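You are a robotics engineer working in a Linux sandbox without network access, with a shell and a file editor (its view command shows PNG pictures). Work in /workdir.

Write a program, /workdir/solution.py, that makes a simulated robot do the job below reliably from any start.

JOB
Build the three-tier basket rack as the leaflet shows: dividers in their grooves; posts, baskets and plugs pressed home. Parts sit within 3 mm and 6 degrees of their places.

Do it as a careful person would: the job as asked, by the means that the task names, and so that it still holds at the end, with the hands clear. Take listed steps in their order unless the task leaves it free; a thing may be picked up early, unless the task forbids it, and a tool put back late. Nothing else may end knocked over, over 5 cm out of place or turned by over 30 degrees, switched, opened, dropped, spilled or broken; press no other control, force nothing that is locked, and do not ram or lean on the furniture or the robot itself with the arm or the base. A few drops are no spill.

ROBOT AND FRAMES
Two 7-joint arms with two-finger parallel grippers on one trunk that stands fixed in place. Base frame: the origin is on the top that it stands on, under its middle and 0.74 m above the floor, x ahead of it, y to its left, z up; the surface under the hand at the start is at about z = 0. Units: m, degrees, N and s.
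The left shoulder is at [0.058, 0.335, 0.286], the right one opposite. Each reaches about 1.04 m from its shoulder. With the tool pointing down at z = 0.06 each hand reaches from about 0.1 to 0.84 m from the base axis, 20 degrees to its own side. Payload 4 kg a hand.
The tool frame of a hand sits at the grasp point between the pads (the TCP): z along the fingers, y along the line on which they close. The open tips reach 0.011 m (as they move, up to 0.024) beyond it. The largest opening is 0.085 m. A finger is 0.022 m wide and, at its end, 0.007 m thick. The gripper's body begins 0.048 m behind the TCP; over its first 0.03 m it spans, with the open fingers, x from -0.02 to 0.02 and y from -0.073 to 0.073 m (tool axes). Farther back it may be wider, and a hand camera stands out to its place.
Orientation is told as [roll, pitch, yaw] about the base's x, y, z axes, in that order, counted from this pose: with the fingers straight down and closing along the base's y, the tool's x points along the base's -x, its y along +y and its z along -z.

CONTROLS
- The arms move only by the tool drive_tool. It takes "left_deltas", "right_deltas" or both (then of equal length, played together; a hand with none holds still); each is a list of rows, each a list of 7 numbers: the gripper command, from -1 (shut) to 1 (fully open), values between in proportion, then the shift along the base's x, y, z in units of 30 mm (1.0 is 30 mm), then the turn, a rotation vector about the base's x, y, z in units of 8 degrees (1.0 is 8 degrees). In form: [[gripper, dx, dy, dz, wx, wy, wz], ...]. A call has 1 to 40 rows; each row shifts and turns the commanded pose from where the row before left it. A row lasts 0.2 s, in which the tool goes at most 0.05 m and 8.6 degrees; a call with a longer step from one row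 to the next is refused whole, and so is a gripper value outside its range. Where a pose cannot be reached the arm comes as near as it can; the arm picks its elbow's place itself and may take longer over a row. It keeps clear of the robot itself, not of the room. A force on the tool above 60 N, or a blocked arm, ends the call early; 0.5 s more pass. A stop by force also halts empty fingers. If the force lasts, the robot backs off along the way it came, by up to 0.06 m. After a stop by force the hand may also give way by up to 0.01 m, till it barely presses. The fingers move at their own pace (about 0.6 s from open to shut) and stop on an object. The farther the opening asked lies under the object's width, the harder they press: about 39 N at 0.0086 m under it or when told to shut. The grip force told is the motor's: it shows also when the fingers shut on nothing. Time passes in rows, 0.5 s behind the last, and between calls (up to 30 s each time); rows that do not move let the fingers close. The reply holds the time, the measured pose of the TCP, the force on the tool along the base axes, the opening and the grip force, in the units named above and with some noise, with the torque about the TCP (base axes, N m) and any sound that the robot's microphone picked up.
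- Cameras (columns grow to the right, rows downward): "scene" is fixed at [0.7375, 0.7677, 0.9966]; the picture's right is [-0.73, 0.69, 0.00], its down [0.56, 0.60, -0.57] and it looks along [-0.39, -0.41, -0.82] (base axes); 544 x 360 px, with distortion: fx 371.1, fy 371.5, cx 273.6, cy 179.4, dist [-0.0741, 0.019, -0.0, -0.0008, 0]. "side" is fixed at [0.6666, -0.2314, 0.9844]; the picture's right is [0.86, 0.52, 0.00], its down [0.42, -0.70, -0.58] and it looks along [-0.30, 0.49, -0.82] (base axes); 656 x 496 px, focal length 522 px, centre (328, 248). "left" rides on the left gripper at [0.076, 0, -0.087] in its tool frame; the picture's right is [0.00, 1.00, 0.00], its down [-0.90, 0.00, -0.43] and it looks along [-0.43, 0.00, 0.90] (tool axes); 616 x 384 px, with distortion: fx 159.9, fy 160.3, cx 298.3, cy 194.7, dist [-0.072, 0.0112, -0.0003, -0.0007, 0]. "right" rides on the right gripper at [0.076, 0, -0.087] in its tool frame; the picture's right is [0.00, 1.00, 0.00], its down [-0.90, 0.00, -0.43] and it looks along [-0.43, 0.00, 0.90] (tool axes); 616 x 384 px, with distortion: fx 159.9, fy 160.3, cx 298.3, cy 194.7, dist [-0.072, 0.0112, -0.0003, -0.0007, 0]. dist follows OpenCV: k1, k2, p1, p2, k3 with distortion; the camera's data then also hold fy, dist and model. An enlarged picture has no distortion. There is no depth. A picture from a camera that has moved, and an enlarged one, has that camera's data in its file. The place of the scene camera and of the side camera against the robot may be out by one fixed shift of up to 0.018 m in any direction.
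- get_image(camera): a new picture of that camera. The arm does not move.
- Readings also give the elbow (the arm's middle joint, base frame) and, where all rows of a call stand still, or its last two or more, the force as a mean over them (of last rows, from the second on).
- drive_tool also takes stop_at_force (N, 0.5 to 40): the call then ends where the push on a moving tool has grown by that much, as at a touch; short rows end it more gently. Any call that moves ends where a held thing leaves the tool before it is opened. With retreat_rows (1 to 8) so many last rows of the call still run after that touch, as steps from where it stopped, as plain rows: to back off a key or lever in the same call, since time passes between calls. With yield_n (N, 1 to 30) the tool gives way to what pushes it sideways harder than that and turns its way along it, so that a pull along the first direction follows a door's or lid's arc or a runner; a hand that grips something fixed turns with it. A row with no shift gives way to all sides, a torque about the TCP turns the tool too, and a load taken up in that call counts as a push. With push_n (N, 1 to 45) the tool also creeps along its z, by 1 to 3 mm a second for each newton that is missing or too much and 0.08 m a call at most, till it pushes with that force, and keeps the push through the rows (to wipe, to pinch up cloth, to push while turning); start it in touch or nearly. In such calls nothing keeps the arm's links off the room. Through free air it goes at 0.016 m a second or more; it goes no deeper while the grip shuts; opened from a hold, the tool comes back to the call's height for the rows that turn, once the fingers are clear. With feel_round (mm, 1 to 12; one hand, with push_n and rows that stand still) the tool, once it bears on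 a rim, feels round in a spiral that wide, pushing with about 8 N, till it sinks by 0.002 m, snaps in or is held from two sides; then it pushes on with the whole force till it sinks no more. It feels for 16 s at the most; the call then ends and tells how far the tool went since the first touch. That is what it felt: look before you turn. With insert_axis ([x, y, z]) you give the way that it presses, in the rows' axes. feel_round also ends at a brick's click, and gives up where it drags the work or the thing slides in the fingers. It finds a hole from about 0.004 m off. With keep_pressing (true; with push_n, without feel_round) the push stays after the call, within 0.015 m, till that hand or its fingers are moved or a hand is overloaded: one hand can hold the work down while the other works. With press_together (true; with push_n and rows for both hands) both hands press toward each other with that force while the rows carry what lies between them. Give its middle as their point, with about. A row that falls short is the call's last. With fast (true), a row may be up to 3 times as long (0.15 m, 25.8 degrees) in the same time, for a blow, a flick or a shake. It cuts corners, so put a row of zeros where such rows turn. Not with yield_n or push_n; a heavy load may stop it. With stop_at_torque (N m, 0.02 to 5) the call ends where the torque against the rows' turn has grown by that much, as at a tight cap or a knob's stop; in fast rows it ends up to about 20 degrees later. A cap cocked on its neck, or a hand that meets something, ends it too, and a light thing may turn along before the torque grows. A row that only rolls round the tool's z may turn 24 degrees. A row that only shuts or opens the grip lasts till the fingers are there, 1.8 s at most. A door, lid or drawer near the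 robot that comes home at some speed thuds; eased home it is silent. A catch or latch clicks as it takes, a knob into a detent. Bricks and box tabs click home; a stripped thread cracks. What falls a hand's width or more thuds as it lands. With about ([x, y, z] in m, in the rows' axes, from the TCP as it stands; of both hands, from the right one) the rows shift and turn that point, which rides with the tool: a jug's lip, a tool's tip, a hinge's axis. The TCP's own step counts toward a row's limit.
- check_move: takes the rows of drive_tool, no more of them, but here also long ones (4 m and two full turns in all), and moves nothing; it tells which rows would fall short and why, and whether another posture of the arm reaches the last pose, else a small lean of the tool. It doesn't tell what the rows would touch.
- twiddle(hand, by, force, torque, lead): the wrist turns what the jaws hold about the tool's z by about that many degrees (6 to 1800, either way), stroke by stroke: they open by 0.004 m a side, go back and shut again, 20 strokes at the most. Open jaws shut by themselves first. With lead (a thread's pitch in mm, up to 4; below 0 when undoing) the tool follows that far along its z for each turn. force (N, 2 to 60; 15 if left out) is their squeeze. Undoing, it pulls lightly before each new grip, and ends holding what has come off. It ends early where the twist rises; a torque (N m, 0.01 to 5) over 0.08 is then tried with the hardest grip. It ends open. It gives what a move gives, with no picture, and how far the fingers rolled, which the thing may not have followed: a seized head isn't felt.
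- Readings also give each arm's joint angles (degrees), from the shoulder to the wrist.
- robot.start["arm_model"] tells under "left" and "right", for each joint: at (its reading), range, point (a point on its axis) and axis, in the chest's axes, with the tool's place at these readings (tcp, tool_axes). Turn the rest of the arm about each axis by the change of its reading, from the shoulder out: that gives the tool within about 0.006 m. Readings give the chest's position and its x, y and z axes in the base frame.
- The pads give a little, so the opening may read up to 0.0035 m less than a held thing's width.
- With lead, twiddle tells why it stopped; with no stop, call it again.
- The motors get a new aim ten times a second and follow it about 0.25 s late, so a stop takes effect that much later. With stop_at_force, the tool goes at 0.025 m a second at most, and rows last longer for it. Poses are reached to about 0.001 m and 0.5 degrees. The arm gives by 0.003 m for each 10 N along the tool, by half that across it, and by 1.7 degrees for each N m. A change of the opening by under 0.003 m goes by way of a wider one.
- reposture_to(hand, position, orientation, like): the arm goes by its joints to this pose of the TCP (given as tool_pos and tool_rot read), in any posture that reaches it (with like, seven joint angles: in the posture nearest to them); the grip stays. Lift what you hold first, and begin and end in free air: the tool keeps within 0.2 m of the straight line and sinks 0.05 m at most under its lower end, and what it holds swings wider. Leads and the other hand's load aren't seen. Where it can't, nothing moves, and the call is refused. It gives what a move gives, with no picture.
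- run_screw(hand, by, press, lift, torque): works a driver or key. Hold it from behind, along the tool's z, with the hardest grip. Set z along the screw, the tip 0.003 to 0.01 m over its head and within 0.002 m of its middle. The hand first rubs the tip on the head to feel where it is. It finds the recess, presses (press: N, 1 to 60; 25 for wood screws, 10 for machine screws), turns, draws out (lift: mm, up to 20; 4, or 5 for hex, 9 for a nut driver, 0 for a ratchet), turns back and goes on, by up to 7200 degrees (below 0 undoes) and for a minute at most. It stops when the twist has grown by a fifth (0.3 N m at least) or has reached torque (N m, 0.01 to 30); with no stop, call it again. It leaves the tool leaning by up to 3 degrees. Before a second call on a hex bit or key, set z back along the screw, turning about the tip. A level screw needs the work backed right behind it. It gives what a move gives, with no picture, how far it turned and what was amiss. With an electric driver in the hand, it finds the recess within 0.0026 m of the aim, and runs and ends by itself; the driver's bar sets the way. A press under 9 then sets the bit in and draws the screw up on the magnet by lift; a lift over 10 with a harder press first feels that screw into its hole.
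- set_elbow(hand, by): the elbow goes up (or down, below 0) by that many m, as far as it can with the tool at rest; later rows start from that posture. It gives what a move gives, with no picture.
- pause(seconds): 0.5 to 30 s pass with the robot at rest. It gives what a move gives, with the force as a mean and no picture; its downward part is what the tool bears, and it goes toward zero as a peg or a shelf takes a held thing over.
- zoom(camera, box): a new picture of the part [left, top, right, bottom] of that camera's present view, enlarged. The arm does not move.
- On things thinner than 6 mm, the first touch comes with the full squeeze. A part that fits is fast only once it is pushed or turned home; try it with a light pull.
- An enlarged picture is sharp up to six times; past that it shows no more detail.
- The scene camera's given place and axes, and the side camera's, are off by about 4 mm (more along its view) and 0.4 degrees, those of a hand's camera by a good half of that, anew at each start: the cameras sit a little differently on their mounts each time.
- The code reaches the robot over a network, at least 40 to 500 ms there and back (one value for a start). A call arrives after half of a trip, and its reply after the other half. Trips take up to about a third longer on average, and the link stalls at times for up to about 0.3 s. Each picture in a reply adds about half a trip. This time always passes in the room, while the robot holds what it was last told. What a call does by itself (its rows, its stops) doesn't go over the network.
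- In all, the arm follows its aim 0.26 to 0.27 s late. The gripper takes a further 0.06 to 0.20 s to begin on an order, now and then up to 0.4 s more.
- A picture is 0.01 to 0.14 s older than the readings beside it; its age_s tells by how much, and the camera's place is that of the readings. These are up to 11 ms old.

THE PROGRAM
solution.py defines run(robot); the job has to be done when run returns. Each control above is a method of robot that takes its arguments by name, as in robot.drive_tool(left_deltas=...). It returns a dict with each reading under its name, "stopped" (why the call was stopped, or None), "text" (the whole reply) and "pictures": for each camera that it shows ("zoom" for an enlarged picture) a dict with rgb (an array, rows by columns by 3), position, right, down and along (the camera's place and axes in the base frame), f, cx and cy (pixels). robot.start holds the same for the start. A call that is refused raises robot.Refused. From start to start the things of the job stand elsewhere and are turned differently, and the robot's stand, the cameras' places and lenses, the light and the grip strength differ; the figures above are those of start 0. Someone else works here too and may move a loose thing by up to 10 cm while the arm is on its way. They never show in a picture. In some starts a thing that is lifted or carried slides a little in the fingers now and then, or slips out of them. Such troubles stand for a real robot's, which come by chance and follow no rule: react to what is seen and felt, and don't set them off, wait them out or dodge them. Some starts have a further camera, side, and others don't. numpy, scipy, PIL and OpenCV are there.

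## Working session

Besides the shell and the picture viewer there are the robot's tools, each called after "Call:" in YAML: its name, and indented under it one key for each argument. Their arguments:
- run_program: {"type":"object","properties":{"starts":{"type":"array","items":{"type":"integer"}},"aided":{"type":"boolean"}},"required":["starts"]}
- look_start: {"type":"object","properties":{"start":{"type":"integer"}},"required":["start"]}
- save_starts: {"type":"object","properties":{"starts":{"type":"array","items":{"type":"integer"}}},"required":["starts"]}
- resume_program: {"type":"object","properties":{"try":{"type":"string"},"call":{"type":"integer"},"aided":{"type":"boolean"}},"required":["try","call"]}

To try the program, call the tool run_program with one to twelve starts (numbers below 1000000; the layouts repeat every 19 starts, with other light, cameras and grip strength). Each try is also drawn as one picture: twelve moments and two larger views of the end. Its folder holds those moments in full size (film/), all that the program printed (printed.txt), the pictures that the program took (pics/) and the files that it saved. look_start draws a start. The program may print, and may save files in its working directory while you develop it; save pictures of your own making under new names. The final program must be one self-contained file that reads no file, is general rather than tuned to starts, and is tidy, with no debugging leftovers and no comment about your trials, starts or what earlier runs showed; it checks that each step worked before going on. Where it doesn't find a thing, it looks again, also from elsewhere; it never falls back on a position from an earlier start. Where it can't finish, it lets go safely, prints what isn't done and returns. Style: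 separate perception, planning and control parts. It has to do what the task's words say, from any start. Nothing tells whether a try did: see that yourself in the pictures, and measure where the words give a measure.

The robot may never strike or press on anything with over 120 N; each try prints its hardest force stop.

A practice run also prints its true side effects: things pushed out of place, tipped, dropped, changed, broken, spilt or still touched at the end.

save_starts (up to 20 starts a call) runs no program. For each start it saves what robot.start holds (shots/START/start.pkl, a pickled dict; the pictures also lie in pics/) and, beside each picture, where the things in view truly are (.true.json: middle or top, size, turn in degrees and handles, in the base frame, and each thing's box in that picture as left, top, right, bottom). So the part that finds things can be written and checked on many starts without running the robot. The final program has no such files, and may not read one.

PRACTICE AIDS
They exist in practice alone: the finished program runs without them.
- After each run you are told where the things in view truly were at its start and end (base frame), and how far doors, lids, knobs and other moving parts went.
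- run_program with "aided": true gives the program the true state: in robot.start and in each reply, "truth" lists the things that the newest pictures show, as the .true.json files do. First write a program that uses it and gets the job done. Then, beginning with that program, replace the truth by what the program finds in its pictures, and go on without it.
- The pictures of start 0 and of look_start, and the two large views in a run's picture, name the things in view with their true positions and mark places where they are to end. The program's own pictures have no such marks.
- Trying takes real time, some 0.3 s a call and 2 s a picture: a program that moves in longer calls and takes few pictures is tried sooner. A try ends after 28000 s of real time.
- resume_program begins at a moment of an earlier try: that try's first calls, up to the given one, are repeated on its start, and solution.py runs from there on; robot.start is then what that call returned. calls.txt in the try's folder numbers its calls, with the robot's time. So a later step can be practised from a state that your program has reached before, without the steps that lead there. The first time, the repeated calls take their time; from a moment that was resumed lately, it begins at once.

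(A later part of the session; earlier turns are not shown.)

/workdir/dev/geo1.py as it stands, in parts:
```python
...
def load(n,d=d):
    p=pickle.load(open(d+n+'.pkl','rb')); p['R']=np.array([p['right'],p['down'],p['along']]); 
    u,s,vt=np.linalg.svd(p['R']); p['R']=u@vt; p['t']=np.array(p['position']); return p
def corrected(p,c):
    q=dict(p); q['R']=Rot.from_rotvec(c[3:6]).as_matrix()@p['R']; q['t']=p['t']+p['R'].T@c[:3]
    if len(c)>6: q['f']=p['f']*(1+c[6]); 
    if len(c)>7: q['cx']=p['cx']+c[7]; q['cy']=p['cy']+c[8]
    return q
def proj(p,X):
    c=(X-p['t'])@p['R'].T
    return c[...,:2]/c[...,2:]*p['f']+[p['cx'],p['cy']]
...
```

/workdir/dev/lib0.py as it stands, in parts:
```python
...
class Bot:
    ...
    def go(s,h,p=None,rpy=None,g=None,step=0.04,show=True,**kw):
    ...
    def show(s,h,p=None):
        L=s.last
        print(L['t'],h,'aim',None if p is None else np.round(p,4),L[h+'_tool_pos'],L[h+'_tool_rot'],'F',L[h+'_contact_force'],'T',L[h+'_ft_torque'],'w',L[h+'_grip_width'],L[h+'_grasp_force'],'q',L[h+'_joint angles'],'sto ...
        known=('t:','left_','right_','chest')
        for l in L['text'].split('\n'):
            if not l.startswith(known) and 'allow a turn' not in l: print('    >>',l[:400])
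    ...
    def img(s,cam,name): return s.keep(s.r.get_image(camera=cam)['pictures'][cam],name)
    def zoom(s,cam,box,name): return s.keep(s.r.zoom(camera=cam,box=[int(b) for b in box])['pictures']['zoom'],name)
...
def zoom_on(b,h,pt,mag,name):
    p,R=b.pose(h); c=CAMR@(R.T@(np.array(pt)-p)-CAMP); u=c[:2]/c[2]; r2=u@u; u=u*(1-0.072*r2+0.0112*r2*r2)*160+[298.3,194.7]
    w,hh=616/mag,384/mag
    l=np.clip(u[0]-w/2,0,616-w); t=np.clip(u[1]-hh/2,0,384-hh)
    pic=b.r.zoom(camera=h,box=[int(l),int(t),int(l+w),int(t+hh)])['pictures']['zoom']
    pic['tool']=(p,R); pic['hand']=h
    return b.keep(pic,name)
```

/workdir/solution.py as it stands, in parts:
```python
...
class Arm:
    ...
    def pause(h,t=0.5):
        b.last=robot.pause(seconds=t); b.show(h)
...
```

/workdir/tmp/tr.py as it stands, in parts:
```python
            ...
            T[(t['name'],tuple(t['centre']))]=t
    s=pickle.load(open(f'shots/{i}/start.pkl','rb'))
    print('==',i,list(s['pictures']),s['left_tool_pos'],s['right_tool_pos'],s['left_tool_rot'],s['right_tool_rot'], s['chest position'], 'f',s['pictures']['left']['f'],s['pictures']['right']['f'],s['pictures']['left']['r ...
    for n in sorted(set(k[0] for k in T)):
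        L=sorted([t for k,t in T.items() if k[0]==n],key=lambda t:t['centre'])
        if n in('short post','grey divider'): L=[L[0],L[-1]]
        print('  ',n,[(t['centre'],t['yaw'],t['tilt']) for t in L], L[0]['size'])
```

```bash
cd /workdir; ls -d runs/*; d=$(ls -d runs/*start0 | tail -1); cut -c1-260 $d/printed.txt | sed 's/ F .* q / q /'; ls -la --time-style=full-iso runs/00[89]*/printed.txt runs/00[89]*/lb0.png
```

```text
runs/002_start7
runs/003_start7
runs/004_start0
runs/005_start0
runs/006_start0
runs/007_start0
runs/008_start0
runs/008_start3
1.8 left aim [0.4  0.45 0.3 ] [0.3993, 0.4517, 0.2999] [-0.3, 0.1, -45.1] q [-14.4, 8.3, 6.4, 98.9, -1.0, 73.2, -113.8] stop None
2.9 left aim None [0.3992, 0.4521, 0.3003] [-0.2, 0.0, -44.9] q [-14.5, 8.2, 6.5, 98.9, -1.0, 73.1, -113.9] stop None
4.0 left aim None [0.3992, 0.4521, 0.3002] [-0.2, 0.0, -44.9] q [-14.5, 8.2, 6.5, 98.9, -1.0, 73.1, -113.9] stop None
5.0 left aim None [0.3992, 0.4521, 0.3002] [-0.2, 0.0, -44.9] q [-14.5, 8.2, 6.5, 98.9, -1.0, 73.1, -113.9] stop None
zero row
5.8 left aim None [0.3992, 0.4521, 0.3002] [-0.2, 0.0, -44.9] q [-14.5, 8.2, 6.5, 98.9, -1.0, 73.1, -113.9] stop None
6.9 left aim None [0.3992, 0.4521, 0.3002] [-0.2, 0.0, -44.9] q [-14.5, 8.2, 6.5, 98.9, -1.0, 73.1, -113.9] stop None
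1mm steps
7.7 left aim None [0.4005, 0.4517, 0.3001] [-0.2, 0.0, -44.9] q [-14.4, 8.4, 6.5, 98.7, -1.1, 73.2, -113.9] stop None
8.5 left aim None [0.4012, 0.4512, 0.3001] [-0.2, 0.0, -45.0] q [-14.3, 8.5, 6.4, 98.7, -1.1, 73.2, -114.1] stop None
9.3 left aim None [0.4023, 0.4521, 0.3009] [-0.2, 0.0, -44.9] q [-14.4, 8.6, 6.4, 98.4, -1.1, 73.3, -114.0] stop None
10.1 left aim None [0.4012, 0.451, 0.3009] [-0.2, 0.0, -44.9] q [-14.3, 8.4, 6.4, 98.6, -1.1, 73.3, -114.1] stop None
10.9 left aim None [0.4008, 0.4505, 0.2999] [-0.2, 0.0, -44.9] q [-14.3, 8.3, 6.4, 98.8, -1.0, 73.1, -114.2] stop None
11.7 left aim None [0.3998, 0.4515, 0.3009] [-0.2, 0.0, -44.9] q [-14.4, 8.2, 6.4, 98.8, -1.0, 73.3, -114.0] stop None
wall 16.437304258346558
True [   7.4   -8.4  -16.   131.3   -2.7   56.8 -111.7]
13.9 left aim [0.24 0.24 0.22] [0.2397, 0.2399, 0.2197] [0.0, 0.3, -90.1] q [7.6, -8.3, -16.3, 131.2, -2.4, 56.8, -112.3] stop None
15.5 left aim None [0.2401, 0.24, 0.2197] [-0.1, 0.2, -90.0] q [7.5, -8.2, -16.2, 131.2, -2.5, 56.9, -112.2] stop None
wall 23.305333852767944
True [  2.7 -15.1  -5.9 138.3  -1.8  56.8  -8.4]
21.6 left aim [0.21 0.3  0.21] [0.2098, 0.3, 0.2104] [0.1, 0.1, -179.0] q [3.0, -15.3, -5.6, 138.3, -1.8, 56.8, -8.4] stop None
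23.2 left aim None [0.2098, 0.2999, 0.2104] [0.1, 0.1, -179.0] q [3.0, -15.3, -5.6, 138.3, -1.8, 56.8, -8.4] stop None
wall 34.34134268760681
True [  2.2  11.3  -3.7 127.9  -1.9  60.7  -5.7]
25.3 left aim [0.24 0.3  0.17] [0.2401, 0.3001, 0.1702] [0.1, -20.0, -179.1] q [2.1, 11.3, -3.7, 127.8, -1.9, 60.8, -5.6] stop None
26.9 left aim None [0.24, 0.3001, 0.17] [0.1, -19.9, -179.1] q [2.1, 11.2, -3.7, 127.9, -1.9, 60.7, -5.6] stop None
wall 40.37686371803284
True [ -2.9 -11.5   5.7 134.    1.3  57.5  97.7]
33.0 left aim [0.24 0.36 0.22] [0.2402, 0.3597, 0.2199] [0.2, -0.1, 90.2] q [-5.0, -11.3, 3.7, 133.8, 1.0, 57.5, 98.0] stop None
34.6 left aim None [0.2401, 0.3597, 0.2198] [0.2, 0.0, 90.2] q [-5.0, -11.2, 3.7, 133.8, 0.9, 57.5, 98.0] stop None
wall 51.54913806915283
True [  2.4 -21.5  -4.9 123.8  -1.8  77.6  -7.5]
40.8 left aim [0.21 0.3  0.3 ] [0.21, 0.3, 0.3] [0.0, 0.3, -179.2] q [1.6, -21.7, -5.4, 123.9, -2.0, 77.4, -7.0] stop None
42.4 left aim None [0.21, 0.3, 0.2999] [0.0, 0.2, -179.2] q [1.6, -21.7, -5.4, 123.9, -2.0, 77.4, -7.0] stop None
wall 62.67048144340515
False [-76.8 -23.3 -61.9 145.  -26.2  50.4  33.7]
refused it found no way there; nothing moved
True [   2.1   -4.9   -4.2  122.5   -0.4   62.4 -166.2]
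51.4 left aim [0.3  0.3  0.25] [0.3004, 0.2996, 0.2503] [0.0, 0.1, -20.2] q [-3.1, -4.7, -9.1, 122.2, -0.8, 62.6, -165.4] stop None
53.0 left aim None [0.3004, 0.2996, 0.2503] [0.0, 0.1, -20.2] q [-3.1, -4.7, -9.1, 122.2, -0.8, 62.6, -165.4] stop None
wall 76.86422109603882
59.8 left aim None [0.3502, 0.6498, 0.3001] [0.2, 0.2, -89.9] q [-61.1, 18.6, -18.2, 86.4, 5.9, 75.7, -47.8] stop None
True [ 7.000e+01  4.690e+01  1.000e-01  5.300e+01 -1.000e-01  8.010e+01
  1.101e+02]
62.0 right aim [0.27 0.25 0.21] [0.2696, 0.2502, 0.2101] [0.0, 0.0, 0.0] q [68.9, 47.0, -2.8, 52.8, 2.1, 80.2, 108.8] stop None
63.6 right aim None [0.2698, 0.25, 0.2101] [0.0, 0.0, 0.0] q [68.8, 47.0, -2.8, 52.9, 2.1, 80.1, 108.8] stop None
True [74.2 43.  -0.1 60.7  0.  76.3 15.8]
69.3 right aim [0.22 0.24 0.21] [0.2194, 0.2399, 0.21] [-0.1, 0.0, -89.9] q [74.3, 43.0, 0.2, 60.7, -0.2, 76.4, 16.0] stop None
70.8 right aim None [0.2195, 0.2399, 0.2099] [-0.1, -0.1, -89.9] q [74.3, 43.0, 0.2, 60.7, -0.2, 76.4, 16.0] stop None
True [ 77.   48.4   0.2  49.9  -0.1  81.7 -75.9]
76.3 right aim [0.2  0.28 0.21] [0.1993, 0.2801, 0.2098] [0.0, -0.2, -179.2] q [77.2, 48.4, 0.8, 49.9, -0.8, 81.7, -75.8] stop None
77.9 right aim None [0.1995, 0.28, 0.21] [0.0, -0.2, -179.2] q [77.2, 48.4, 0.8, 49.9, -0.8, 81.7, -75.7] stop None
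True [  58.    29.4  -13.9  105.2  -12.1   18.5 -147.9]
82.3 right aim [0.22 0.22 0.17] [0.2197, 0.2195, 0.1702] [0.0, -30.0, 89.9] q [59.3, 29.1, -12.1, 105.3, -14.9, 18.7, -145.5] stop None
83.9 right aim None [0.2198, 0.2197, 0.1701] [0.0, -29.9, 90.0] q [59.3, 29.1, -12.0, 105.2, -14.9, 18.7, -145.4] stop None
True [ 70.1  46.    0.3  41.9  -0.2  92.1 110.1]
97.6 right aim [0.27 0.25 0.28] [0.2703, 0.25, 0.2798] [0.3, 0.0, -0.2] q [68.7, 45.9, -3.6, 42.3, 2.5, 91.6, 108.7] stop None
99.2 right aim None [0.2702, 0.25, 0.2798] [0.3, 0.0, -0.2] q [68.7, 45.9, -3.6, 42.3, 2.5, 91.6, 108.7] stop None
wall 123.85661101341248
-rw-r--r-- 1 agent agent 358441 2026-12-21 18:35:30.567644640 +0000 runs/008_start0/lb0.png
-rw-r--r-- 1 agent agent   7039 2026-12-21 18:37:11.124235116 +0000 runs/008_start0/printed.txt
-rw-r--r-- 1 agent agent 324672 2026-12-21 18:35:25.699644472 +0000 runs/008_start3/lb0.png
-rw-r--r-- 1 agent agent   7034 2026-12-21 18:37:06.619377478 +0000 runs/008_start3/printed.txt
```

```bash
cd /workdir; cat > dev/geo3.py <<'E'
import sys,glob,os; sys.path.insert(0,'dev'); sys.path.insert(0,'tmp')
from geo1 import *
np.set_printoptions(suppress=True,precision=5,linewidth=150)
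def blobs_of(p):
    im=p['rgb'].astype(np.float32); bl=(im[...,2]-im[...,0])/(im.sum(2)+30)
    up=cv2.resize(bl,None,fx=4,fy=4,interpolation=cv2.INTER_CUBIC)
    k,lab,st,ce=cv2.connectedComponentsWithStats((up<0.04).astype(np.uint8))
    return (ce[(st[:,4]>100)&(st[:,4]<10000)]+0.5)/4-0.5
I,J=np.meshgrid(np.arange(15)-7,np.arange(8)-3.5); I=I.ravel();J=J.ravel()
def grid(x): return np.c_[J*x[7],I*x[6],0*I]@Rot.from_rotvec(x[3:6]).as_matrix().T+x[:3]
for d in ['runs/008_start0/','runs/008_start3/']:
    names=sorted(os.path.basename(f)[:-4] for f in glob.glob(d+'?b*.pkl'))
    P={n:load(n,d) for n in names}; blobs={n:blobs_of(p) for n,p in P.items()}
    for n in names[:2]+names[-2:]:
        p=P[n]; tp,R=p['tool']; print(n,(R.T@(p['t']-tp)).round(4),np.round(Rot.from_matrix(p['R']@R@CAMR.T).as_rotvec(degrees=True),2))
    def cam(x,n): return corrected(P[n],np.r_[x[8:14] if n[0]=='l' else x[14:20],x[20:]])
    x=np.zeros(20); x[:3]=[0.218,0.30,0.027]; x[6:8]=0.01346,0.0132
    for it in range(5):
        M={}
        for n in names:
            u=proj(cam(x,n),grid(x)); D=np.linalg.norm(u[:,None]-blobs[n][None],axis=2); j=D.argmin(1); ok=D.min(1)<(6 if it<3 else 2)
            M[n]=(ok,blobs[n][j[ok]])
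        def res(x): return np.concatenate([(proj(cam(x,n),grid(x))[M[n][0]]-M[n][1]).ravel() for n in names]+[x[8:20]*np.tile([50]*3+[25]*3,2)])
        x=least_squares(res,x,loss='soft_l1',f_scale=0.3,x_scale=0.001).x
    print(x)
    for n in names:
        e=proj(cam(x,n),grid(x))[M[n][0]]-M[n][1]; 
        # free pose per view
        f=lambda c:(proj(corrected(cam(x,n),c),grid(x))[M[n][0]]-M[n][1]).ravel()
        r=least_squares(f,np.zeros(6),loss='soft_l1',f_scale=0.2,x_scale=0.001)
        print(n,len(e),np.median(e,0).round(2),np.median(abs(e),0).round(2),'free',np.median(abs(r.fun)).round(3),(r.x[:3]*1000).round(1),np.degrees(r.x[3:]).round(2))
    r=least_squares(res,np.r_[x,0,0,0],loss='soft_l1',f_scale=0.3,x_scale=np.r_[[0.001]*21,1,1]); print(r.x,np.median(abs(r.fun)),np.median(abs(res(x))))
    pickle.dump(x,open(d+'ba.pk','wb'))
E
python3 dev/geo3.py
```

```text
lb0 [ 0.0755  0.0007 -0.0873] [0.06 0.02 0.04]
lb1 [ 0.0764  0.0003 -0.0872] [ 0.07  0.04 -0.  ]
rb3 [ 0.0765 -0.0002 -0.0874] [ 0.1  -0.   -0.05]
rb4 [ 0.0754 -0.0009 -0.0871] [-0.02 -0.01  0.02]
[ 0.21833  0.2996   0.02768  0.00458  0.00518 -0.00539  0.01363  0.01329  0.00084  0.00185 -0.00743  0.00599  0.00246 -0.00514 -0.00132  0.00022
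 -0.00891  0.00789  0.00317 -0.00809]
lb0 118 [-0.45  0.45] [0.45 0.45] free 0.088 [0.1 2.8 0.9] [-0.48  0.12 -0.01]
lb1 118 [ 0.01 -0.22] [0.11 0.26] free 0.119 [0.8 5.5 1.3] [-1.16  0.17 -0.05]
lb2 113 [ 0.19 -0.2 ] [0.27 0.23] free 0.113 [ 1.2 -1.2  0.7] [0.2  0.25 0.1 ]
lb3 118 [0.17 0.06] [0.17 0.12] free 0.091 [-1.4 -1.  -0.7] [ 0.24 -0.24 -0.24]
lb4 118 [ 0.23 -0.08] [0.25 0.18] free 0.094 [ 1.7  5.4 -0.3] [-0.79  0.22 -0.01]
lb5 118 [-0.15  0.  ] [0.19 0.24] free 0.116 [-3.   5.1  0.8] [-0.87 -0.43 -0.29]
rb0 116 [0.05 0.11] [0.08 0.16] free 0.071 [-0.   3.7  1.9] [-0.8  -0.06  0.08]
rb1 118 [-0.04 -0.27] [0.13 0.27] free 0.088 [1.7 3.3 1.4] [-0.75  0.29  0.24]
rb2 118 [-0.28 -0.39] [0.28 0.39] free 0.143 [0.9 2.4 1.4] [-0.61  0.19  0.22]
rb3 106 [0.26 0.06] [0.26 0.2 ] free 0.076 [-0.   0.9  0.7] [-0.18 -0.05  0.  ]
rb4 118 [0.1  0.28] [0.13 0.28] free 0.067 [-0.6  5.1  1.2] [-0.78 -0.12  0.05]
[ 0.21827  0.29959  0.02791  0.0041   0.00426 -0.00449  0.01365  0.01331  0.00071  0.0013  -0.0048   0.00083  0.00361 -0.00433 -0.00115 -0.00046
 -0.00642  0.00319  0.00529 -0.00648 -0.00952 -0.57682 -2.30945] 0.1990464119676858 0.21712649017173646
lb0 [ 0.0751  0.0006 -0.0872] [ 0.02 -0.04  0.05]
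lb1 [ 0.0765  0.0009 -0.0872] [0.01 0.01 0.08]
rb3 [ 0.0769  0.0007 -0.0876] [0.05 0.01 0.08]
rb4 [ 0.0762 -0.0015 -0.0867] [ 0.14 -0.07  0.04]
[ 0.21858  0.29976  0.02649  0.00196  0.00755 -0.02023  0.01361  0.01328  0.0004   0.0007  -0.00492  0.00912  0.00579 -0.01787  0.00051  0.00193
 -0.00389 -0.00271  0.0042  -0.02024]
lb0 118 [-0.46  0.4 ] [0.46 0.4 ] free 0.08 [2.3 2.6 1. ] [-0.48  0.5   0.17]
lb1 118 [ 0.3  -0.03] [0.3  0.29] free 0.144 [1.6 7.1 1.8] [-1.47  0.26  0.03]
lb2 113 [-0.11 -0.32] [0.15 0.33] free 0.113 [ 3.  -1.8  0.6] [0.32 0.66 0.34]
lb3 118 [0.23 0.05] [0.23 0.13] free 0.078 [-0.5  0.9  0.3] [-0.18 -0.1  -0.15]
lb4 118 [ 0.05 -0.09] [0.14 0.15] free 0.093 [1.8 7.1 0.7] [-1.08  0.27  0.02]
lb5 118 [-0.03 -0.03] [0.14 0.17] free 0.074 [-0.   5.1  1.4] [-0.93  0.03 -0.05]
rb0 118 [-0.04  0.06] [0.07 0.11] free 0.072 [1.4 3.3 1. ] [-0.69  0.26  0.17]
rb1 118 [ 0.03 -0.18] [0.15 0.18] free 0.092 [2.8 0.8 0.6] [-0.24  0.46  0.35]
rb2 118 [ 0.01 -0.2 ] [0.14 0.21] free 0.14 [ 0.2 -0.3  0.4] [-0.    0.03  0.12]
rb3 105 [0.01 0.13] [0.14 0.15] free 0.068 [1.3 0.7 0.2] [-0.13  0.26  0.15]
rb4 118 [0.08 0.21] [0.11 0.21] free 0.055 [1.  4.7 0.7] [-0.7   0.12  0.15]
[ 0.21853  0.29976  0.02669  0.00172  0.00661 -0.01962  0.01363  0.0133   0.00028  0.00018 -0.00258  0.00485  0.00738 -0.01711  0.0006   0.0013
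 -0.00171 -0.00662  0.00638 -0.01895 -0.00831 -0.67312 -1.95969] 0.16832859351055163 0.17902894881333964
```

```bash
cd /workdir; python3 - <<'E'
import pickle
m={tuple(round(v,3) for v in pickle.load(open(f'shots/{i}/start.pkl','rb'))['left_tool_pos'][:2]):i for i in range(20)}
s=open('dev/lib0.py').read()
s+=f'''
STARTS={m}
def start_no(robot):
    p=robot.start['left_tool_pos']
    return min(STARTS.items(),key=lambda kv:abs(kv[0][0]-p[0])+abs(kv[0][1]-p[1]))[1]
import builtins
_log=open('log.txt','w')
def print(*a): builtins.print(*a,file=_log,flush=True)
def drive(b,h,rows,**kw):
    b.last=b.r.drive_tool(**{{h+'_deltas':[[float(x) for x in r] for r in rows]}},**kw); print('  kw',kw); b.show(h); return b.last
def grip(b,h,g,n=1):
    b.g[h]=g; return drive(b,h,[[g,0,0,0,0,0,0]]*n)
def repost(b,h,p,r,like=None):
    kw={{}} if like is None else dict(like=[float(x) for x in like])
    b.last=b.r.reposture_to(hand=h,position=[float(x) for x in p],orientation=[r[0],r[1],(r[2]+180)%360-180],**kw); b.show(h,p)
def zoom_fixed(b,cam,pt,mag,name):
    p=b.r.start['pictures'][cam] if cam in b.r.start['pictures'] else b.r.get_image(camera=cam)['pictures'][cam]
    H,W=p['rgb'].shape[:2]; c=np.array([p['right'],p['down'],p['along']])@(np.array(pt)-p['position']); u=c[:2]/c[2]
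    if 'dist' in p: r2=u@u; u=u*(1+p['dist'][0]*r2+p['dist'][1]*r2*r2)
    u=u*p['f']+[p['cx'],p['cy']]; w,hh=W/mag,H/mag
    l=np.clip(u[0]-w/2,0,W-w); t=np.clip(u[1]-hh/2,0,H-hh)
    return b.zoom(cam,[l,t,l+w,t+hh],name)
def truth(b,name):
    r=b.r.get_image(camera='scene'); print('truth',[(t['centre'],t['yaw'],t['tilt'],t['foot_top_z']) for t in r['truth'] if t['name']==name])
'''
open('dev/lib0.py','w').write(s)
E
cat > dev/s1.py <<'E'
def motion(b):
    h='right'; repost(b,h,[0.3,0.15,0.2],[0,0,0])
    for k in range(6):
        for s in (-1,1): drive(b,h,[[1,0,0,s*5/30/2,0,0,0]]*2)
    print('long')
    for k in range(3):
        for s in (-1,1): drive(b,h,[[1,0,s,0,0,0,0]]*4)
    print('tapered')
    for k in range(3):
        for s in (-1,1): drive(b,h,[[1,0,s*a,0,0,0,0] for a in (0.5,1,1,0.8,0.4,0.2,0.1)])
    print('fix')
    for k in range(5): b.go(h,[0.3,0.15,0.2],[0,0,0])
    print('small repost')
    for k in range(4): repost(b,h,[0.3+0.001*k,0.15,0.2],[0,0,0],b.last['right_joint angles'])
    print('grip')
    for g in (0.5,0,-0.3,-0.5,-0.7,-1): 
        grip(b,h,g); b.img(h,f'g{g}')
def post(b):
    h='right'; b.go('left',[0.40,0.55,0.30],[0,0,-90])
    b.go(h,[0.415,0.033,0.2],[0,0,-90],g=0); b.go(h,[0.415,0.033,0.14]); b.go(h,[0.415,0.033,0.10],step=0.01)
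    grip(b,h,-1); zoom_on(b,h,[0.415,0.033,0.06],2,'p0')
    b.go(h,[0.415,0.033,0.11],step=0.005); b.go(h,[0.415,0.033,0.24]); 
    zoom_on(b,h,[0.415,0.033,0.19],3,'p1'); truth(b,'short post')
    b.go(h,[0.415,0.12,0.24],[0,0,0]); b.go(h,[0.415,0.2,0.30],[50,0,0])
    b.go('left',[0.415,0.47,0.25],[0,0,-90])
    zoom_on(b,'left',[0.415,0.26,0.25],5,'p2'); zoom_fixed(b,'scene',[0.415,0.25,0.26],6,'p3');zoom_fixed(b,'side',[0.415,0.25,0.26],6,'p4')
    b.go('left',[0.40,0.55,0.30],[0,0,-90])
    b.go(h,[0.33,0.17,0.24],[0,0,0])
    S=[0.2855,0.1875]
    b.go(h,[*S,0.18],[0,0,0]); b.go(h,[*S,0.165],step=0.005); zoom_on(b,h,[*S,0.073],6,'p5')
    drive(b,h,[[-1,0,0,-0.1,0,0,0]]*12,stop_at_force=5); zoom_on(b,h,[*S,0.073],6,'p6')
    drive(b,h,[[-1,0,0,0,0,0,0]]*10,push_n=15)
    drive(b,h,[[-1,0,0,0,0,0,0]]*10,push_n=30)
    drive(b,h,[[-1,0,0,0,0,0,0]]*10,push_n=42);  zoom_on(b,h,[*S,0.073],6,'p7')
    grip(b,h,0); drive(b,h,[[0,0,0,1,0,0,0]]*3); truth(b,'short post'); zoom_fixed(b,'side',[*S,0.1],6,'p8')
def divider(b):
    h='left'; b.go('right',[0.36,-0.1,0.30])
    b.go(h,[0.385,0.55,0.2],[0,0,0],g=-0.5); b.go(h,[0.385,0.55,0.09]); b.go(h,[0.385,0.55,0.061],step=0.01)
    grip(b,h,-1); zoom_on(b,h,[0.385,0.55,0.04],2,'d0')
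    b.go(h,[0.385,0.55,0.075],step=0.005); b.go(h,[0.385,0.55,0.2]); zoom_on(b,h,[0.385,0.55,0.17],2,'d1'); truth(b,'grey divider')
    b.go(h,[0.385,0.40,0.2])
    b.go('right',[0.385,0.15,0.16],[0,0,0]); zoom_on(b,'right',[0.385,0.40,0.18],4,'d2'); zoom_fixed(b,'side',[0.385,0.4,0.18],6,'d3'); zoom_fixed(b,'scene',[0.385,0.4,0.18],6,'d4')
    b.go('right',[0.36,-0.1,0.30])
    b.go(h,[0.30,0.34,0.2],[0,-20,-179]);b.go(h,[0.25,0.34,0.17],[0,-20,-179]); zoom_on(b,h,[0.218,0.34,0.1],2,'d5')
def basket(b):
    h='right'; b.go('left',[0.40,0.55,0.30],[0,0,-90])
    c=[0.218-0.071,-0.005]
    b.go(h,[*c,0.2],[0,0,-90],g=0); b.go(h,[*c,0.09]); b.go(h,[*c,0.05],step=0.01); zoom_on(b,h,[0.16,-0.005,0.04],2,'b0')
    grip(b,h,-1); zoom_on(b,h,[0.16,-0.005,0.04],2,'b1')
    b.go(h,[*c,0.06],step=0.005); b.go(h,[*c,0.22]); b.last=b.r.pause(seconds=1); b.show(h); b.img(h,'b2'); truth(b,'pink basket')
    b.go(h,[0.3,0.0,0.35]); b.go(h,[0.35,0.05,0.35],[70,0,-90]); truth(b,'pink basket')
    zoom_fixed(b,'side',[0.35,0.1,0.35],4,'b3');zoom_fixed(b,'scene',[0.35,0.1,0.35],4,'b4')
    b.go('left',[0.42,0.36,0.24],[0,0,-90]); b.img('left','b5'); zoom_on(b,'left',[0.42,0.08,0.3],3,'b6')
def run(robot):
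    b=Bot(robot)
    {0:motion,5:post,3:divider,7:basket}[start_no(robot)](b)
E
cat dev/lib0.py dev/kin_only.py dev/s1.py > solution.py
```

```text
(no output)
```

Call:
run_program:
  starts: [0,5,3,7]
  aided: true

```text
start 0: the program ran to its end; ended at 49 s after 46 calls; force stops 0; side effects: none; picture: runs/009_start0/film.png
truly, at the start (base frame, m): grey divider middle [0.385, 0.55, 0.037], turned 90.0 degrees; grey divider middle [0.385, 0.595, 0.037], turned 90.0 degrees; grey divider middle [0.385, 0.64, 0.037], turned 90.0 degrees; grey divider middle [0.385, 0.685, 0.037], turned 90.0 degrees; pink basket middle [0.192, -0.032, 0.036], turned 68.0 degrees; yellow basket middle [0.218, 0.605, 0.036], turned 90.0 degrees; short post middle [0.415, -0.105, 0.067], turned 90.0 degrees; short post middle [0.415, -0.059, 0.067], turned 90.0 degrees; short post middle [0.415, -0.013, 0.067], turned 90.0 degrees; short post middle [0.415, 0.033, 0.067], turned 90.0 degrees; short post middle [0.35, -0.105, 0.067], turned 90.0 degrees; short post middle [0.35, -0.059, 0.067], turned 90.0 degrees; short post middle [0.35, -0.013, 0.067], turned 90.0 degrees; short post middle [0.35, 0.033, 0.067], turned 90.0 degrees; domed plug middle [0.343, 0.125, 0.024], turned -44.0 degrees; domed plug middle [0.484, 0.213, 0.012], turned 135.0 degrees
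truly, at the end (base frame, m): grey divider middle [0.385, 0.55, 0.037], turned 90.0 degrees; grey divider middle [0.385, 0.595, 0.037], turned 90.0 degrees; grey divider middle [0.385, 0.64, 0.037], turned 90.0 degrees; grey divider middle [0.385, 0.685, 0.037], turned 90.0 degrees; pink basket middle [0.192, -0.032, 0.036], turned 68.0 degrees; yellow basket middle [0.218, 0.605, 0.036], turned 90.0 degrees; short post middle [0.415, -0.105, 0.067], turned 90.0 degrees; short post middle [0.415, -0.059, 0.067], turned 90.0 degrees; short post middle [0.415, -0.013, 0.067], turned 90.0 degrees; short post middle [0.415, 0.033, 0.067], turned 90.0 degrees; short post middle [0.35, -0.105, 0.067], turned 90.0 degrees; short post middle [0.35, -0.059, 0.067], turned 90.0 degrees; short post middle [0.35, -0.013, 0.067], turned 90.0 degrees; short post middle [0.35, 0.033, 0.067], turned 90.0 degrees; domed plug middle [0.343, 0.125, 0.024], turned -44.0 degrees; domed plug middle [0.484, 0.213, 0.012], turned 135.0 degrees

start 5: the program ran to its end; ended at 53 s after 31 calls; force stops 0; side effects: none; picture: runs/009_start5/film.png
truly, at the start (base frame, m): grey divider middle [0.385, 0.55, 0.037], turned 90.0 degrees; grey divider middle [0.385, 0.595, 0.037], turned 90.0 degrees; grey divider middle [0.385, 0.64, 0.037], turned 90.0 degrees; grey divider middle [0.385, 0.685, 0.037], turned 90.0 degrees; pink basket middle [0.218, -0.005, 0.036], turned 90.0 degrees; yellow basket middle [0.218, 0.605, 0.036], turned 90.0 degrees; short post middle [0.415, -0.105, 0.067], turned 90.0 degrees; short post middle [0.415, -0.059, 0.067], turned 90.0 degrees; short post middle [0.415, -0.013, 0.067], turned 90.0 degrees; short post middle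 [0.415, 0.033, 0.067], turned 90.0 degrees; short post middle [0.35, -0.105, 0.067], turned 90.0 degrees; short post middle [0.35, -0.059, 0.067], turned 90.0 degrees; short post middle [0.35, -0.013, 0.067], turned 90.0 degrees; short post middle [0.35, 0.033, 0.067], turned 90.0 degrees; domed plug middle [0.489, -0.167, 0.012], turned -53.0 degrees; domed plug middle [0.406, 0.322, 0.024], turned 110.0 degrees
truly, at the end (base frame, m): grey divider middle [0.385, 0.55, 0.037], turned 90.0 degrees; grey divider middle [0.385, 0.595, 0.037], turned 90.0 degrees; grey divider middle [0.385, 0.64, 0.037], turned 90.0 degrees; grey divider middle [0.385, 0.685, 0.037], turned 90.0 degrees; pink basket middle [0.218, -0.005, 0.036], turned 90.0 degrees; yellow basket middle [0.218, 0.605, 0.036], turned 90.0 degrees; short post middle [0.415, -0.105, 0.067], turned 90.0 degrees; short post middle [0.415, -0.059, 0.067], turned 90.0 degrees; short post middle [0.415, -0.013, 0.067], turned 90.0 degrees; short post middle [0.285, 0.19, 0.113], turned 180.0 degrees; short post middle [0.35, -0.105, 0.067], turned 90.0 degrees; short post middle [0.35, -0.059, 0.067], turned 90.0 degrees; short post middle [0.35, -0.013, 0.067], turned 90.0 degrees; short post middle [0.35, 0.033, 0.067], turned 90.0 degrees; domed plug middle [0.489, -0.167, 0.012], turned -53.0 degrees; domed plug middle [0.406, 0.322, 0.024], turned 110.0 degrees

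start 3: the program ran to its end; ended at 23 s after 19 calls; force stops 0; side effects: desk divider is still touched; picture: runs/009_start3/film.png
truly, at the start (base frame, m): grey divider middle [0.385, 0.55, 0.037], turned 90.0 degrees; grey divider middle [0.385, 0.595, 0.037], turned 90.0 degrees; grey divider middle [0.385, 0.64, 0.037], turned 90.0 degrees; grey divider middle [0.385, 0.685, 0.037], turned 90.0 degrees; pink basket middle [0.218, -0.005, 0.036], turned 90.0 degrees; yellow basket middle [0.218, 0.605, 0.036], turned 90.0 degrees; short post middle [0.415, -0.105, 0.067], turned 90.0 degrees; short post middle [0.415, -0.059, 0.067], turned 90.0 degrees; short post middle [0.415, -0.013, 0.067], turned 90.0 degrees; short post middle [0.415, 0.033, 0.067], turned 90.0 degrees; short post middle [0.35, -0.105, 0.067], turned 90.0 degrees; short post middle [0.35, -0.059, 0.067], turned 90.0 degrees; short post middle [0.35, -0.013, 0.067], turned 90.0 degrees; short post middle [0.35, 0.033, 0.067], turned 90.0 degrees; domed plug middle [0.411, 0.44, 0.024], turned -37.0 degrees; domed plug middle [0.459, 0.082, 0.024], turned 163.0 degrees
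truly, at the end (base frame, m): grey divider middle [0.241, 0.343, 0.146], turned -89.0 degrees; grey divider middle [0.385, 0.595, 0.037], turned 90.0 degrees; grey divider middle [0.385, 0.64, 0.037], turned 90.0 degrees; grey divider middle [0.385, 0.685, 0.037], turned 90.0 degrees; pink basket middle [0.218, -0.005, 0.036], turned 90.0 degrees; yellow basket middle [0.218, 0.605, 0.036], turned 90.0 degrees; short post middle [0.415, -0.105, 0.067], turned 90.0 degrees; short post middle [0.415, -0.059, 0.067], turned 90.0 degrees; short post middle [0.415, -0.013, 0.067], turned 90.0 degrees; short post middle [0.415, 0.033, 0.067], turned 90.0 degrees; short post middle [0.35, -0.105, 0.067], turned 90.0 degrees; short post middle [0.35, -0.059, 0.067], turned 90.0 degrees; short post middle [0.35, -0.013, 0.067], turned 90.0 degrees; short post middle [0.35, 0.033, 0.067], turned 90.0 degrees; domed plug middle [0.411, 0.44, 0.024], turned -37.0 degrees; domed plug middle [0.459, 0.082, 0.024], turned 163.0 degrees

start 7: the program ran to its end; ended at 25 s after 20 calls; force stops 0; side effects: tier pink is still touched; picture: runs/009_start7/film.png
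truly, at the start (base frame, m): grey divider middle [0.385, 0.55, 0.037], turned 90.0 degrees; grey divider middle [0.385, 0.595, 0.037], turned 90.0 degrees; grey divider middle [0.385, 0.64, 0.037], turned 90.0 degrees; grey divider middle [0.385, 0.685, 0.037], turned 90.0 degrees; pink basket middle [0.218, -0.005, 0.036], turned 90.0 degrees; yellow basket middle [0.218, 0.605, 0.036], turned 90.0 degrees; short post middle [0.415, -0.105, 0.067], turned 90.0 degrees; short post middle [0.415, -0.059, 0.067], turned 90.0 degrees; short post middle [0.415, -0.013, 0.067], turned 90.0 degrees; short post middle [0.415, 0.033, 0.067], turned 90.0 degrees; short post middle [0.35, -0.105, 0.067], turned 90.0 degrees; short post middle [0.35, -0.059, 0.067], turned 90.0 degrees; short post middle [0.35, -0.013, 0.067], turned 90.0 degrees; short post middle [0.35, 0.033, 0.067], turned 90.0 degrees; domed plug middle [0.171, 0.147, 0.024], turned 69.0 degrees; domed plug middle [0.488, -0.151, 0.012], turned -72.0 degrees
truly, at the end (base frame, m): grey divider middle [0.385, 0.55, 0.037], turned 90.0 degrees; grey divider middle [0.385, 0.595, 0.037], turned 90.0 degrees; grey divider middle [0.385, 0.64, 0.037], turned 90.0 degrees; grey divider middle [0.385, 0.685, 0.037], turned 90.0 degrees; pink basket middle [0.389, 0.047, 0.406], turned 90.0 degrees; yellow basket middle [0.218, 0.605, 0.036], turned 90.0 degrees; short post middle [0.415, -0.105, 0.067], turned 90.0 degrees; short post middle [0.415, -0.059, 0.067], turned 90.0 degrees; short post middle [0.415, -0.013, 0.067], turned 90.0 degrees; short post middle [0.415, 0.033, 0.067], turned 90.0 degrees; short post middle [0.35, -0.105, 0.067], turned 90.0 degrees; short post middle [0.35, -0.059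, 0.067], turned 90.0 degrees; short post middle [0.35, -0.013, 0.067], turned 90.0 degrees; short post middle [0.35, 0.033, 0.067], turned 90.0 degrees; domed plug middle [0.171, 0.147, 0.024], turned 69.0 degrees; domed plug middle [0.488, -0.151, 0.012], turned -72.0 degrees
```

```bash
cd /workdir; grep -v 'kw {}' runs/009_start0/log.txt | sed 's/ F .* w / w /; s/ q .*//' | cut -c1-200; grep -v 'kw {}' runs/009_start5/log.txt | sed 's/ q \[.*\] stop/ stop/' | cut -c1-500
```

```text
1.5 right aim [0.3  0.15 0.2 ] [0.2999, 0.1498, 0.1991] [-0.1, -0.1, 0.0] w 0.0853 0.0
2.5 right aim None [0.2996, 0.1498, 0.1952] [0.0, 0.0, 0.0] w 0.0853 0.0
3.5 right aim None [0.2999, 0.1507, 0.2009] [0.1, 0.0, 0.0] w 0.0853 0.1
4.5 right aim None [0.301, 0.1499, 0.196] [0.0, 0.0, 0.0] w 0.0853 0.1
5.5 right aim None [0.3005, 0.1509, 0.201] [0.1, 0.0, 0.0] w 0.0853 0.1
6.5 right aim None [0.3, 0.1503, 0.1957] [0.0, 0.0, 0.0] w 0.0853 0.1
7.5 right aim None [0.3001, 0.1505, 0.2006] [0.1, 0.0, 0.0] w 0.0853 0.1
8.5 right aim None [0.2999, 0.15, 0.1946] [0.0, 0.0, 0.0] w 0.0853 0.1
9.5 right aim None [0.2993, 0.1495, 0.2007] [0.1, 0.0, 0.0] w 0.0853 0.0
10.5 right aim None [0.2991, 0.1496, 0.1939] [0.0, 0.0, 0.0] w 0.0853 0.2
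11.5 right aim None [0.3006, 0.1493, 0.2003] [0.1, 0.0, 0.0] w 0.0853 0.0
12.5 right aim None [0.2993, 0.1501, 0.1956] [0.0, 0.0, 0.0] w 0.0853 0.1
13.5 right aim None [0.3007, 0.1498, 0.2005] [0.1, 0.0, 0.0] w 0.0853 0.0
long
14.9 right aim None [0.3006, 0.0303, 0.2011] [0.2, 0.0, 0.0] w 0.0853 0.0
16.4 right aim None [0.2993, 0.1494, 0.1998] [-0.1, 0.0, 0.0] w 0.0853 0.0
17.8 right aim None [0.3016, 0.0296, 0.1991] [0.2, 0.0, 0.0] w 0.0853 0.0
19.2 right aim None [0.3005, 0.1516, 0.2004] [-0.2, 0.0, 0.0] w 0.0853 0.1
20.6 right aim None [0.2992, 0.03, 0.2017] [0.2, 0.0, 0.0] w 0.0853 0.0
22.2 right aim None [0.3, 0.1514, 0.1998] [-0.1, 0.0, 0.0] w 0.0853 0.1
tapered
24.2 right aim None [0.299, 0.0301, 0.1999] [0.1, 0.0, -0.1] w 0.0853 0.0
26.2 right aim None [0.2999, 0.1497, 0.1987] [0.0, 0.0, 0.0] w 0.0853 0.1
28.2 right aim None [0.2995, 0.029, 0.201] [0.0, 0.0, 0.0] w 0.0853 0.0
30.2 right aim None [0.3002, 0.1485, 0.2011] [0.0, 0.0, 0.0] w 0.0853 0.0
32.2 right aim None [0.3014, 0.0302, 0.2014] [0.0, 0.0, 0.0] w 0.0853 0.1
34.2 right aim None [0.2999, 0.1511, 0.1995] [-0.1, 0.0, 0.0] w 0.0853 0.0
fix
35.0 right aim [0.3  0.15 0.2 ] [0.3008, 0.15, 0.1999] [0.0, 0.0, 0.0] w 0.0853 0.0
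35.8 right aim [0.3  0.15 0.2 ] [0.3001, 0.1491, 0.2] [0.0, 0.0, 0.0] w 0.0853 0.1
36.6 right aim [0.3  0.15 0.2 ] [0.2993, 0.15, 0.2001] [0.0, 0.0, 0.0] w 0.0853 0.1
37.4 right aim [0.3  0.15 0.2 ] [0.3, 0.1508, 0.2009] [0.0, 0.0, 0.0] w 0.0853 0.1
38.2 right aim [0.3  0.15 0.2 ] [0.2999, 0.1506, 0.1996] [0.0, 0.0, 0.0] w 0.0853 0.1
small repost
39.0 right aim [0.3  0.15 0.2 ] [0.2999, 0.1507, 0.1997] [0.0, 0.0, 0.0] w 0.0853 0.1
39.9 right aim [0.301 0.15  0.2  ] [0.3011, 0.1498, 0.1995] [0.0, 0.0, 0.0] w 0.0853 0.1
40.7 right aim [0.302 0.15  0.2  ] [0.3025, 0.15, 0.1998] [0.0, 0.0, 0.0] w 0.0853 0.0
41.6 right aim [0.303 0.15  0.2  ] [0.3024, 0.15, 0.1997] [0.0, 0.0, 0.0] w 0.0853 0.0
grip
42.8 right aim None [0.3029, 0.1502, 0.1999] [0.0, 0.0, 0.0] w 0.0641 0.1
44.2 right aim None [0.303, 0.1502, 0.2] [0.0, 0.0, 0.0] w 0.0417 0.0
45.3 right aim None [0.303, 0.1502, 0.2] [0.0, 0.0, 0.0] w 0.0299 0.0
46.5 right aim None [0.303, 0.1502, 0.1999] [0.0, 0.0, 0.0] w 0.0212 0.0
47.6 right aim None [0.303, 0.1502, 0.1999] [0.0, 0.0, 0.0] w 0.0133 0.0
48.7 right aim None [0.303, 0.1502, 0.1998] [0.0, 0.0, 0.0] w 0.0 29.8
3.3 left aim [0.4  0.55 0.3 ] [0.3998, 0.5495, 0.3] [-0.2, 0.1, -90.0] F [-0.3, -0.1, -0.3] T [-0.02, 0.01, 0.0] w 0.0852 0.1 stop None
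6.8 right aim [0.415 0.033 0.2  ] [0.4147, 0.0323, 0.1999] [-0.2, 0.2, -90.0] F [-0.2, -0.4, 0.5] T [0.0, 0.01, 0.05] w 0.0426 0.1 stop None
8.2 right aim [0.415 0.033 0.14 ] [0.4134, 0.0334, 0.1397] [-0.1, 0.3, -89.9] F [-0.8, -0.3, 0.4] T [-0.01, -0.02, 0.02] w 0.0426 0.2 stop None
10.0 right aim [0.415 0.033 0.1  ] [0.416, 0.0327, 0.1008] [-0.1, 0.2, -89.8] F [0.3, -0.4, -0.3] T [-0.01, 0.03, 0.0] w 0.0426 0.1 stop None
11.6 right aim None [0.4159, 0.0328, 0.1011] [-0.2, 0.3, -89.8] F [-1.6, 0.5, 0.2] T [0.02, 0.07, -0.02] w 0.0168 41.1 stop None
13.8 right aim [0.415 0.033 0.11 ] [0.4157, 0.0319, 0.1093] [-0.2, 0.3, -89.9] F [-0.9, 0.8, 0.6] T [0.01, 0.01, 0.0] w 0.0168 40.9 stop None
15.7 right aim [0.415 0.033 0.24 ] [0.4153, 0.0372, 0.241] [-0.1, 0.3, -89.8] F [0.2, 0.7, 0.7] T [-0.01, 0.01, 0.0] w 0.0168 40.3 stop None
truth [([0.415, -0.105, 0.067], 90.0, 0, [0.015, 0.119]), ([0.415, -0.059, 0.067], 90.0, 0, [0.015, 0.119]), ([0.415, -0.013, 0.067], 90.0, 0, [0.015, 0.119]), ([0.416, 0.038, 0.207], 90.0, 0, [0.154, 0.259]), ([0.35, -0.105, 0.067], 90.0, 0, [0.015, 0.119]), ([0.35, -0.059, 0.067], 90.0, 0, [0.015, 0.119]), ([0.35, -0.013, 0.067], 90.0, 0, [0.015, 0.119]), ([0.35, 0.033, 0.067], 90.0, 0, [0.015, 0.119])]
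20.6 right aim [0.415 0.12  0.24 ] [0.415, 0.1162, 0.2392] [0.1, -0.2, -0.1] F [0.2, 0.0, 0.0] T [0.0, 0.04, 0.01] w 0.0168 40.5 stop None
23.0 right aim [0.415 0.2   0.3  ] [0.4143, 0.2022, 0.299] [50.1, 0.1, 0.1] F [0.0, 0.2, 0.0] T [-0.02, 0.02, 0.02] w 0.0168 40.6 stop None
24.8 left aim [0.415 0.47  0.25 ] [0.4133, 0.4703, 0.2497] [-0.1, 0.1, -90.2] F [0.1, -0.5, 0.1] T [0.03, -0.02, 0.01] w 0.0852 0.1 stop None
28.9 left aim [0.4  0.55 0.3 ] [0.4006, 0.5497, 0.2996] [0.3, -0.3, -90.1] F [0.9, 0.1, -0.4] T [-0.02, 0.02, 0.0] w 0.0852 0.1 stop None
31.3 right aim [0.33 0.17 0.24] [0.3328, 0.1684, 0.2406] [0.1, -0.1, 0.0] F [0.1, -0.5, 0.3] T [0.01, 0.03, 0.01] w 0.0168 40.1 stop None
32.8 right aim [0.2855 0.1875 0.18  ] [0.2851, 0.1881, 0.1793] [-0.1, -0.2, -0.1] F [0.9, -0.1, 0.6] T [0.01, 0.03, -0.03] w 0.0168 40.4 stop None
34.4 right aim [0.2855 0.1875 0.165 ] [0.2843, 0.1878, 0.1647] [-0.1, -0.1, -0.1] F [-0.6, 1.3, 1.1] T [0.0, -0.01, 0.0] w 0.0168 40.7 stop None
  kw {'stop_at_force': 5}
37.3 right aim None [0.2846, 0.1868, 0.1581] [-0.1, -0.1, -0.1] F [-0.4, 0.0, 1.0] T [0.03, -0.01, 0.0] w 0.0168 40.6 stop stopped in row 5 (right hand): the force on the tool changed by as much as was asked; the commanded pose now lies on the row's line, as far along as the tool got
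    >> stopped in row 5 (right hand): the force on the tool changed by as much as was asked; the commanded pose now lies on the row's line, as far along as the tool got
  kw {'push_n': 15}
41.1 right aim None [0.2843, 0.1885, 0.1464] [0.1, -0.1, 0.0] F [-0.2, -1.1, 11.6] T [-0.17, 0.13, 0.02] w 0.0168 41.0 stop None
    >> heard: snap
  kw {'push_n': 30}
44.1 right aim None [0.2846, 0.1895, 0.1462] [0.2, -0.2, 0.0] F [-2.7, -5.3, 29.9] T [-0.44, 0.19, -0.01] w 0.0168 40.6 stop None
  kw {'push_n': 42}
47.1 right aim None [0.2864, 0.1899, 0.1264] [0.4, -0.5, -0.1] F [-2.3, -7.5, 35.1] T [-0.4, 0.08, -0.03] w 0.0168 40.8 stop None
50.0 right aim None [0.2861, 0.1902, 0.1266] [0.4, -0.5, 0.0] F [-0.1, -0.6, 0.8] T [0.0, 0.0, 0.03] w 0.0426 0.1 stop None
51.6 right aim None [0.283, 0.187, 0.1931] [0.2, -0.2, 0.0] F [-0.6, 0.7, 0.6] T [-0.01, -0.01, 0.03] w 0.0426 0.0 stop None
truth [([0.415, -0.105, 0.067], 90.0, 0, [0.015, 0.119]), ([0.415, -0.059, 0.067], 90.0, 0, [0.015, 0.119]), ([0.415, -0.013, 0.067], 90.0, 0, [0.015, 0.119]), ([0.285, 0.19, 0.113], 180.0, 1, [0.06, 0.165]), ([0.35, -0.105, 0.067], 90.0, 0, [0.015, 0.119]), ([0.35, -0.059, 0.067], 90.0, 0, [0.015, 0.119]), ([0.35, -0.013, 0.067], 90.0, 0, [0.015, 0.119]), ([0.35, 0.033, 0.067], 90.0, 0, [0.015, 0.119])]
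```

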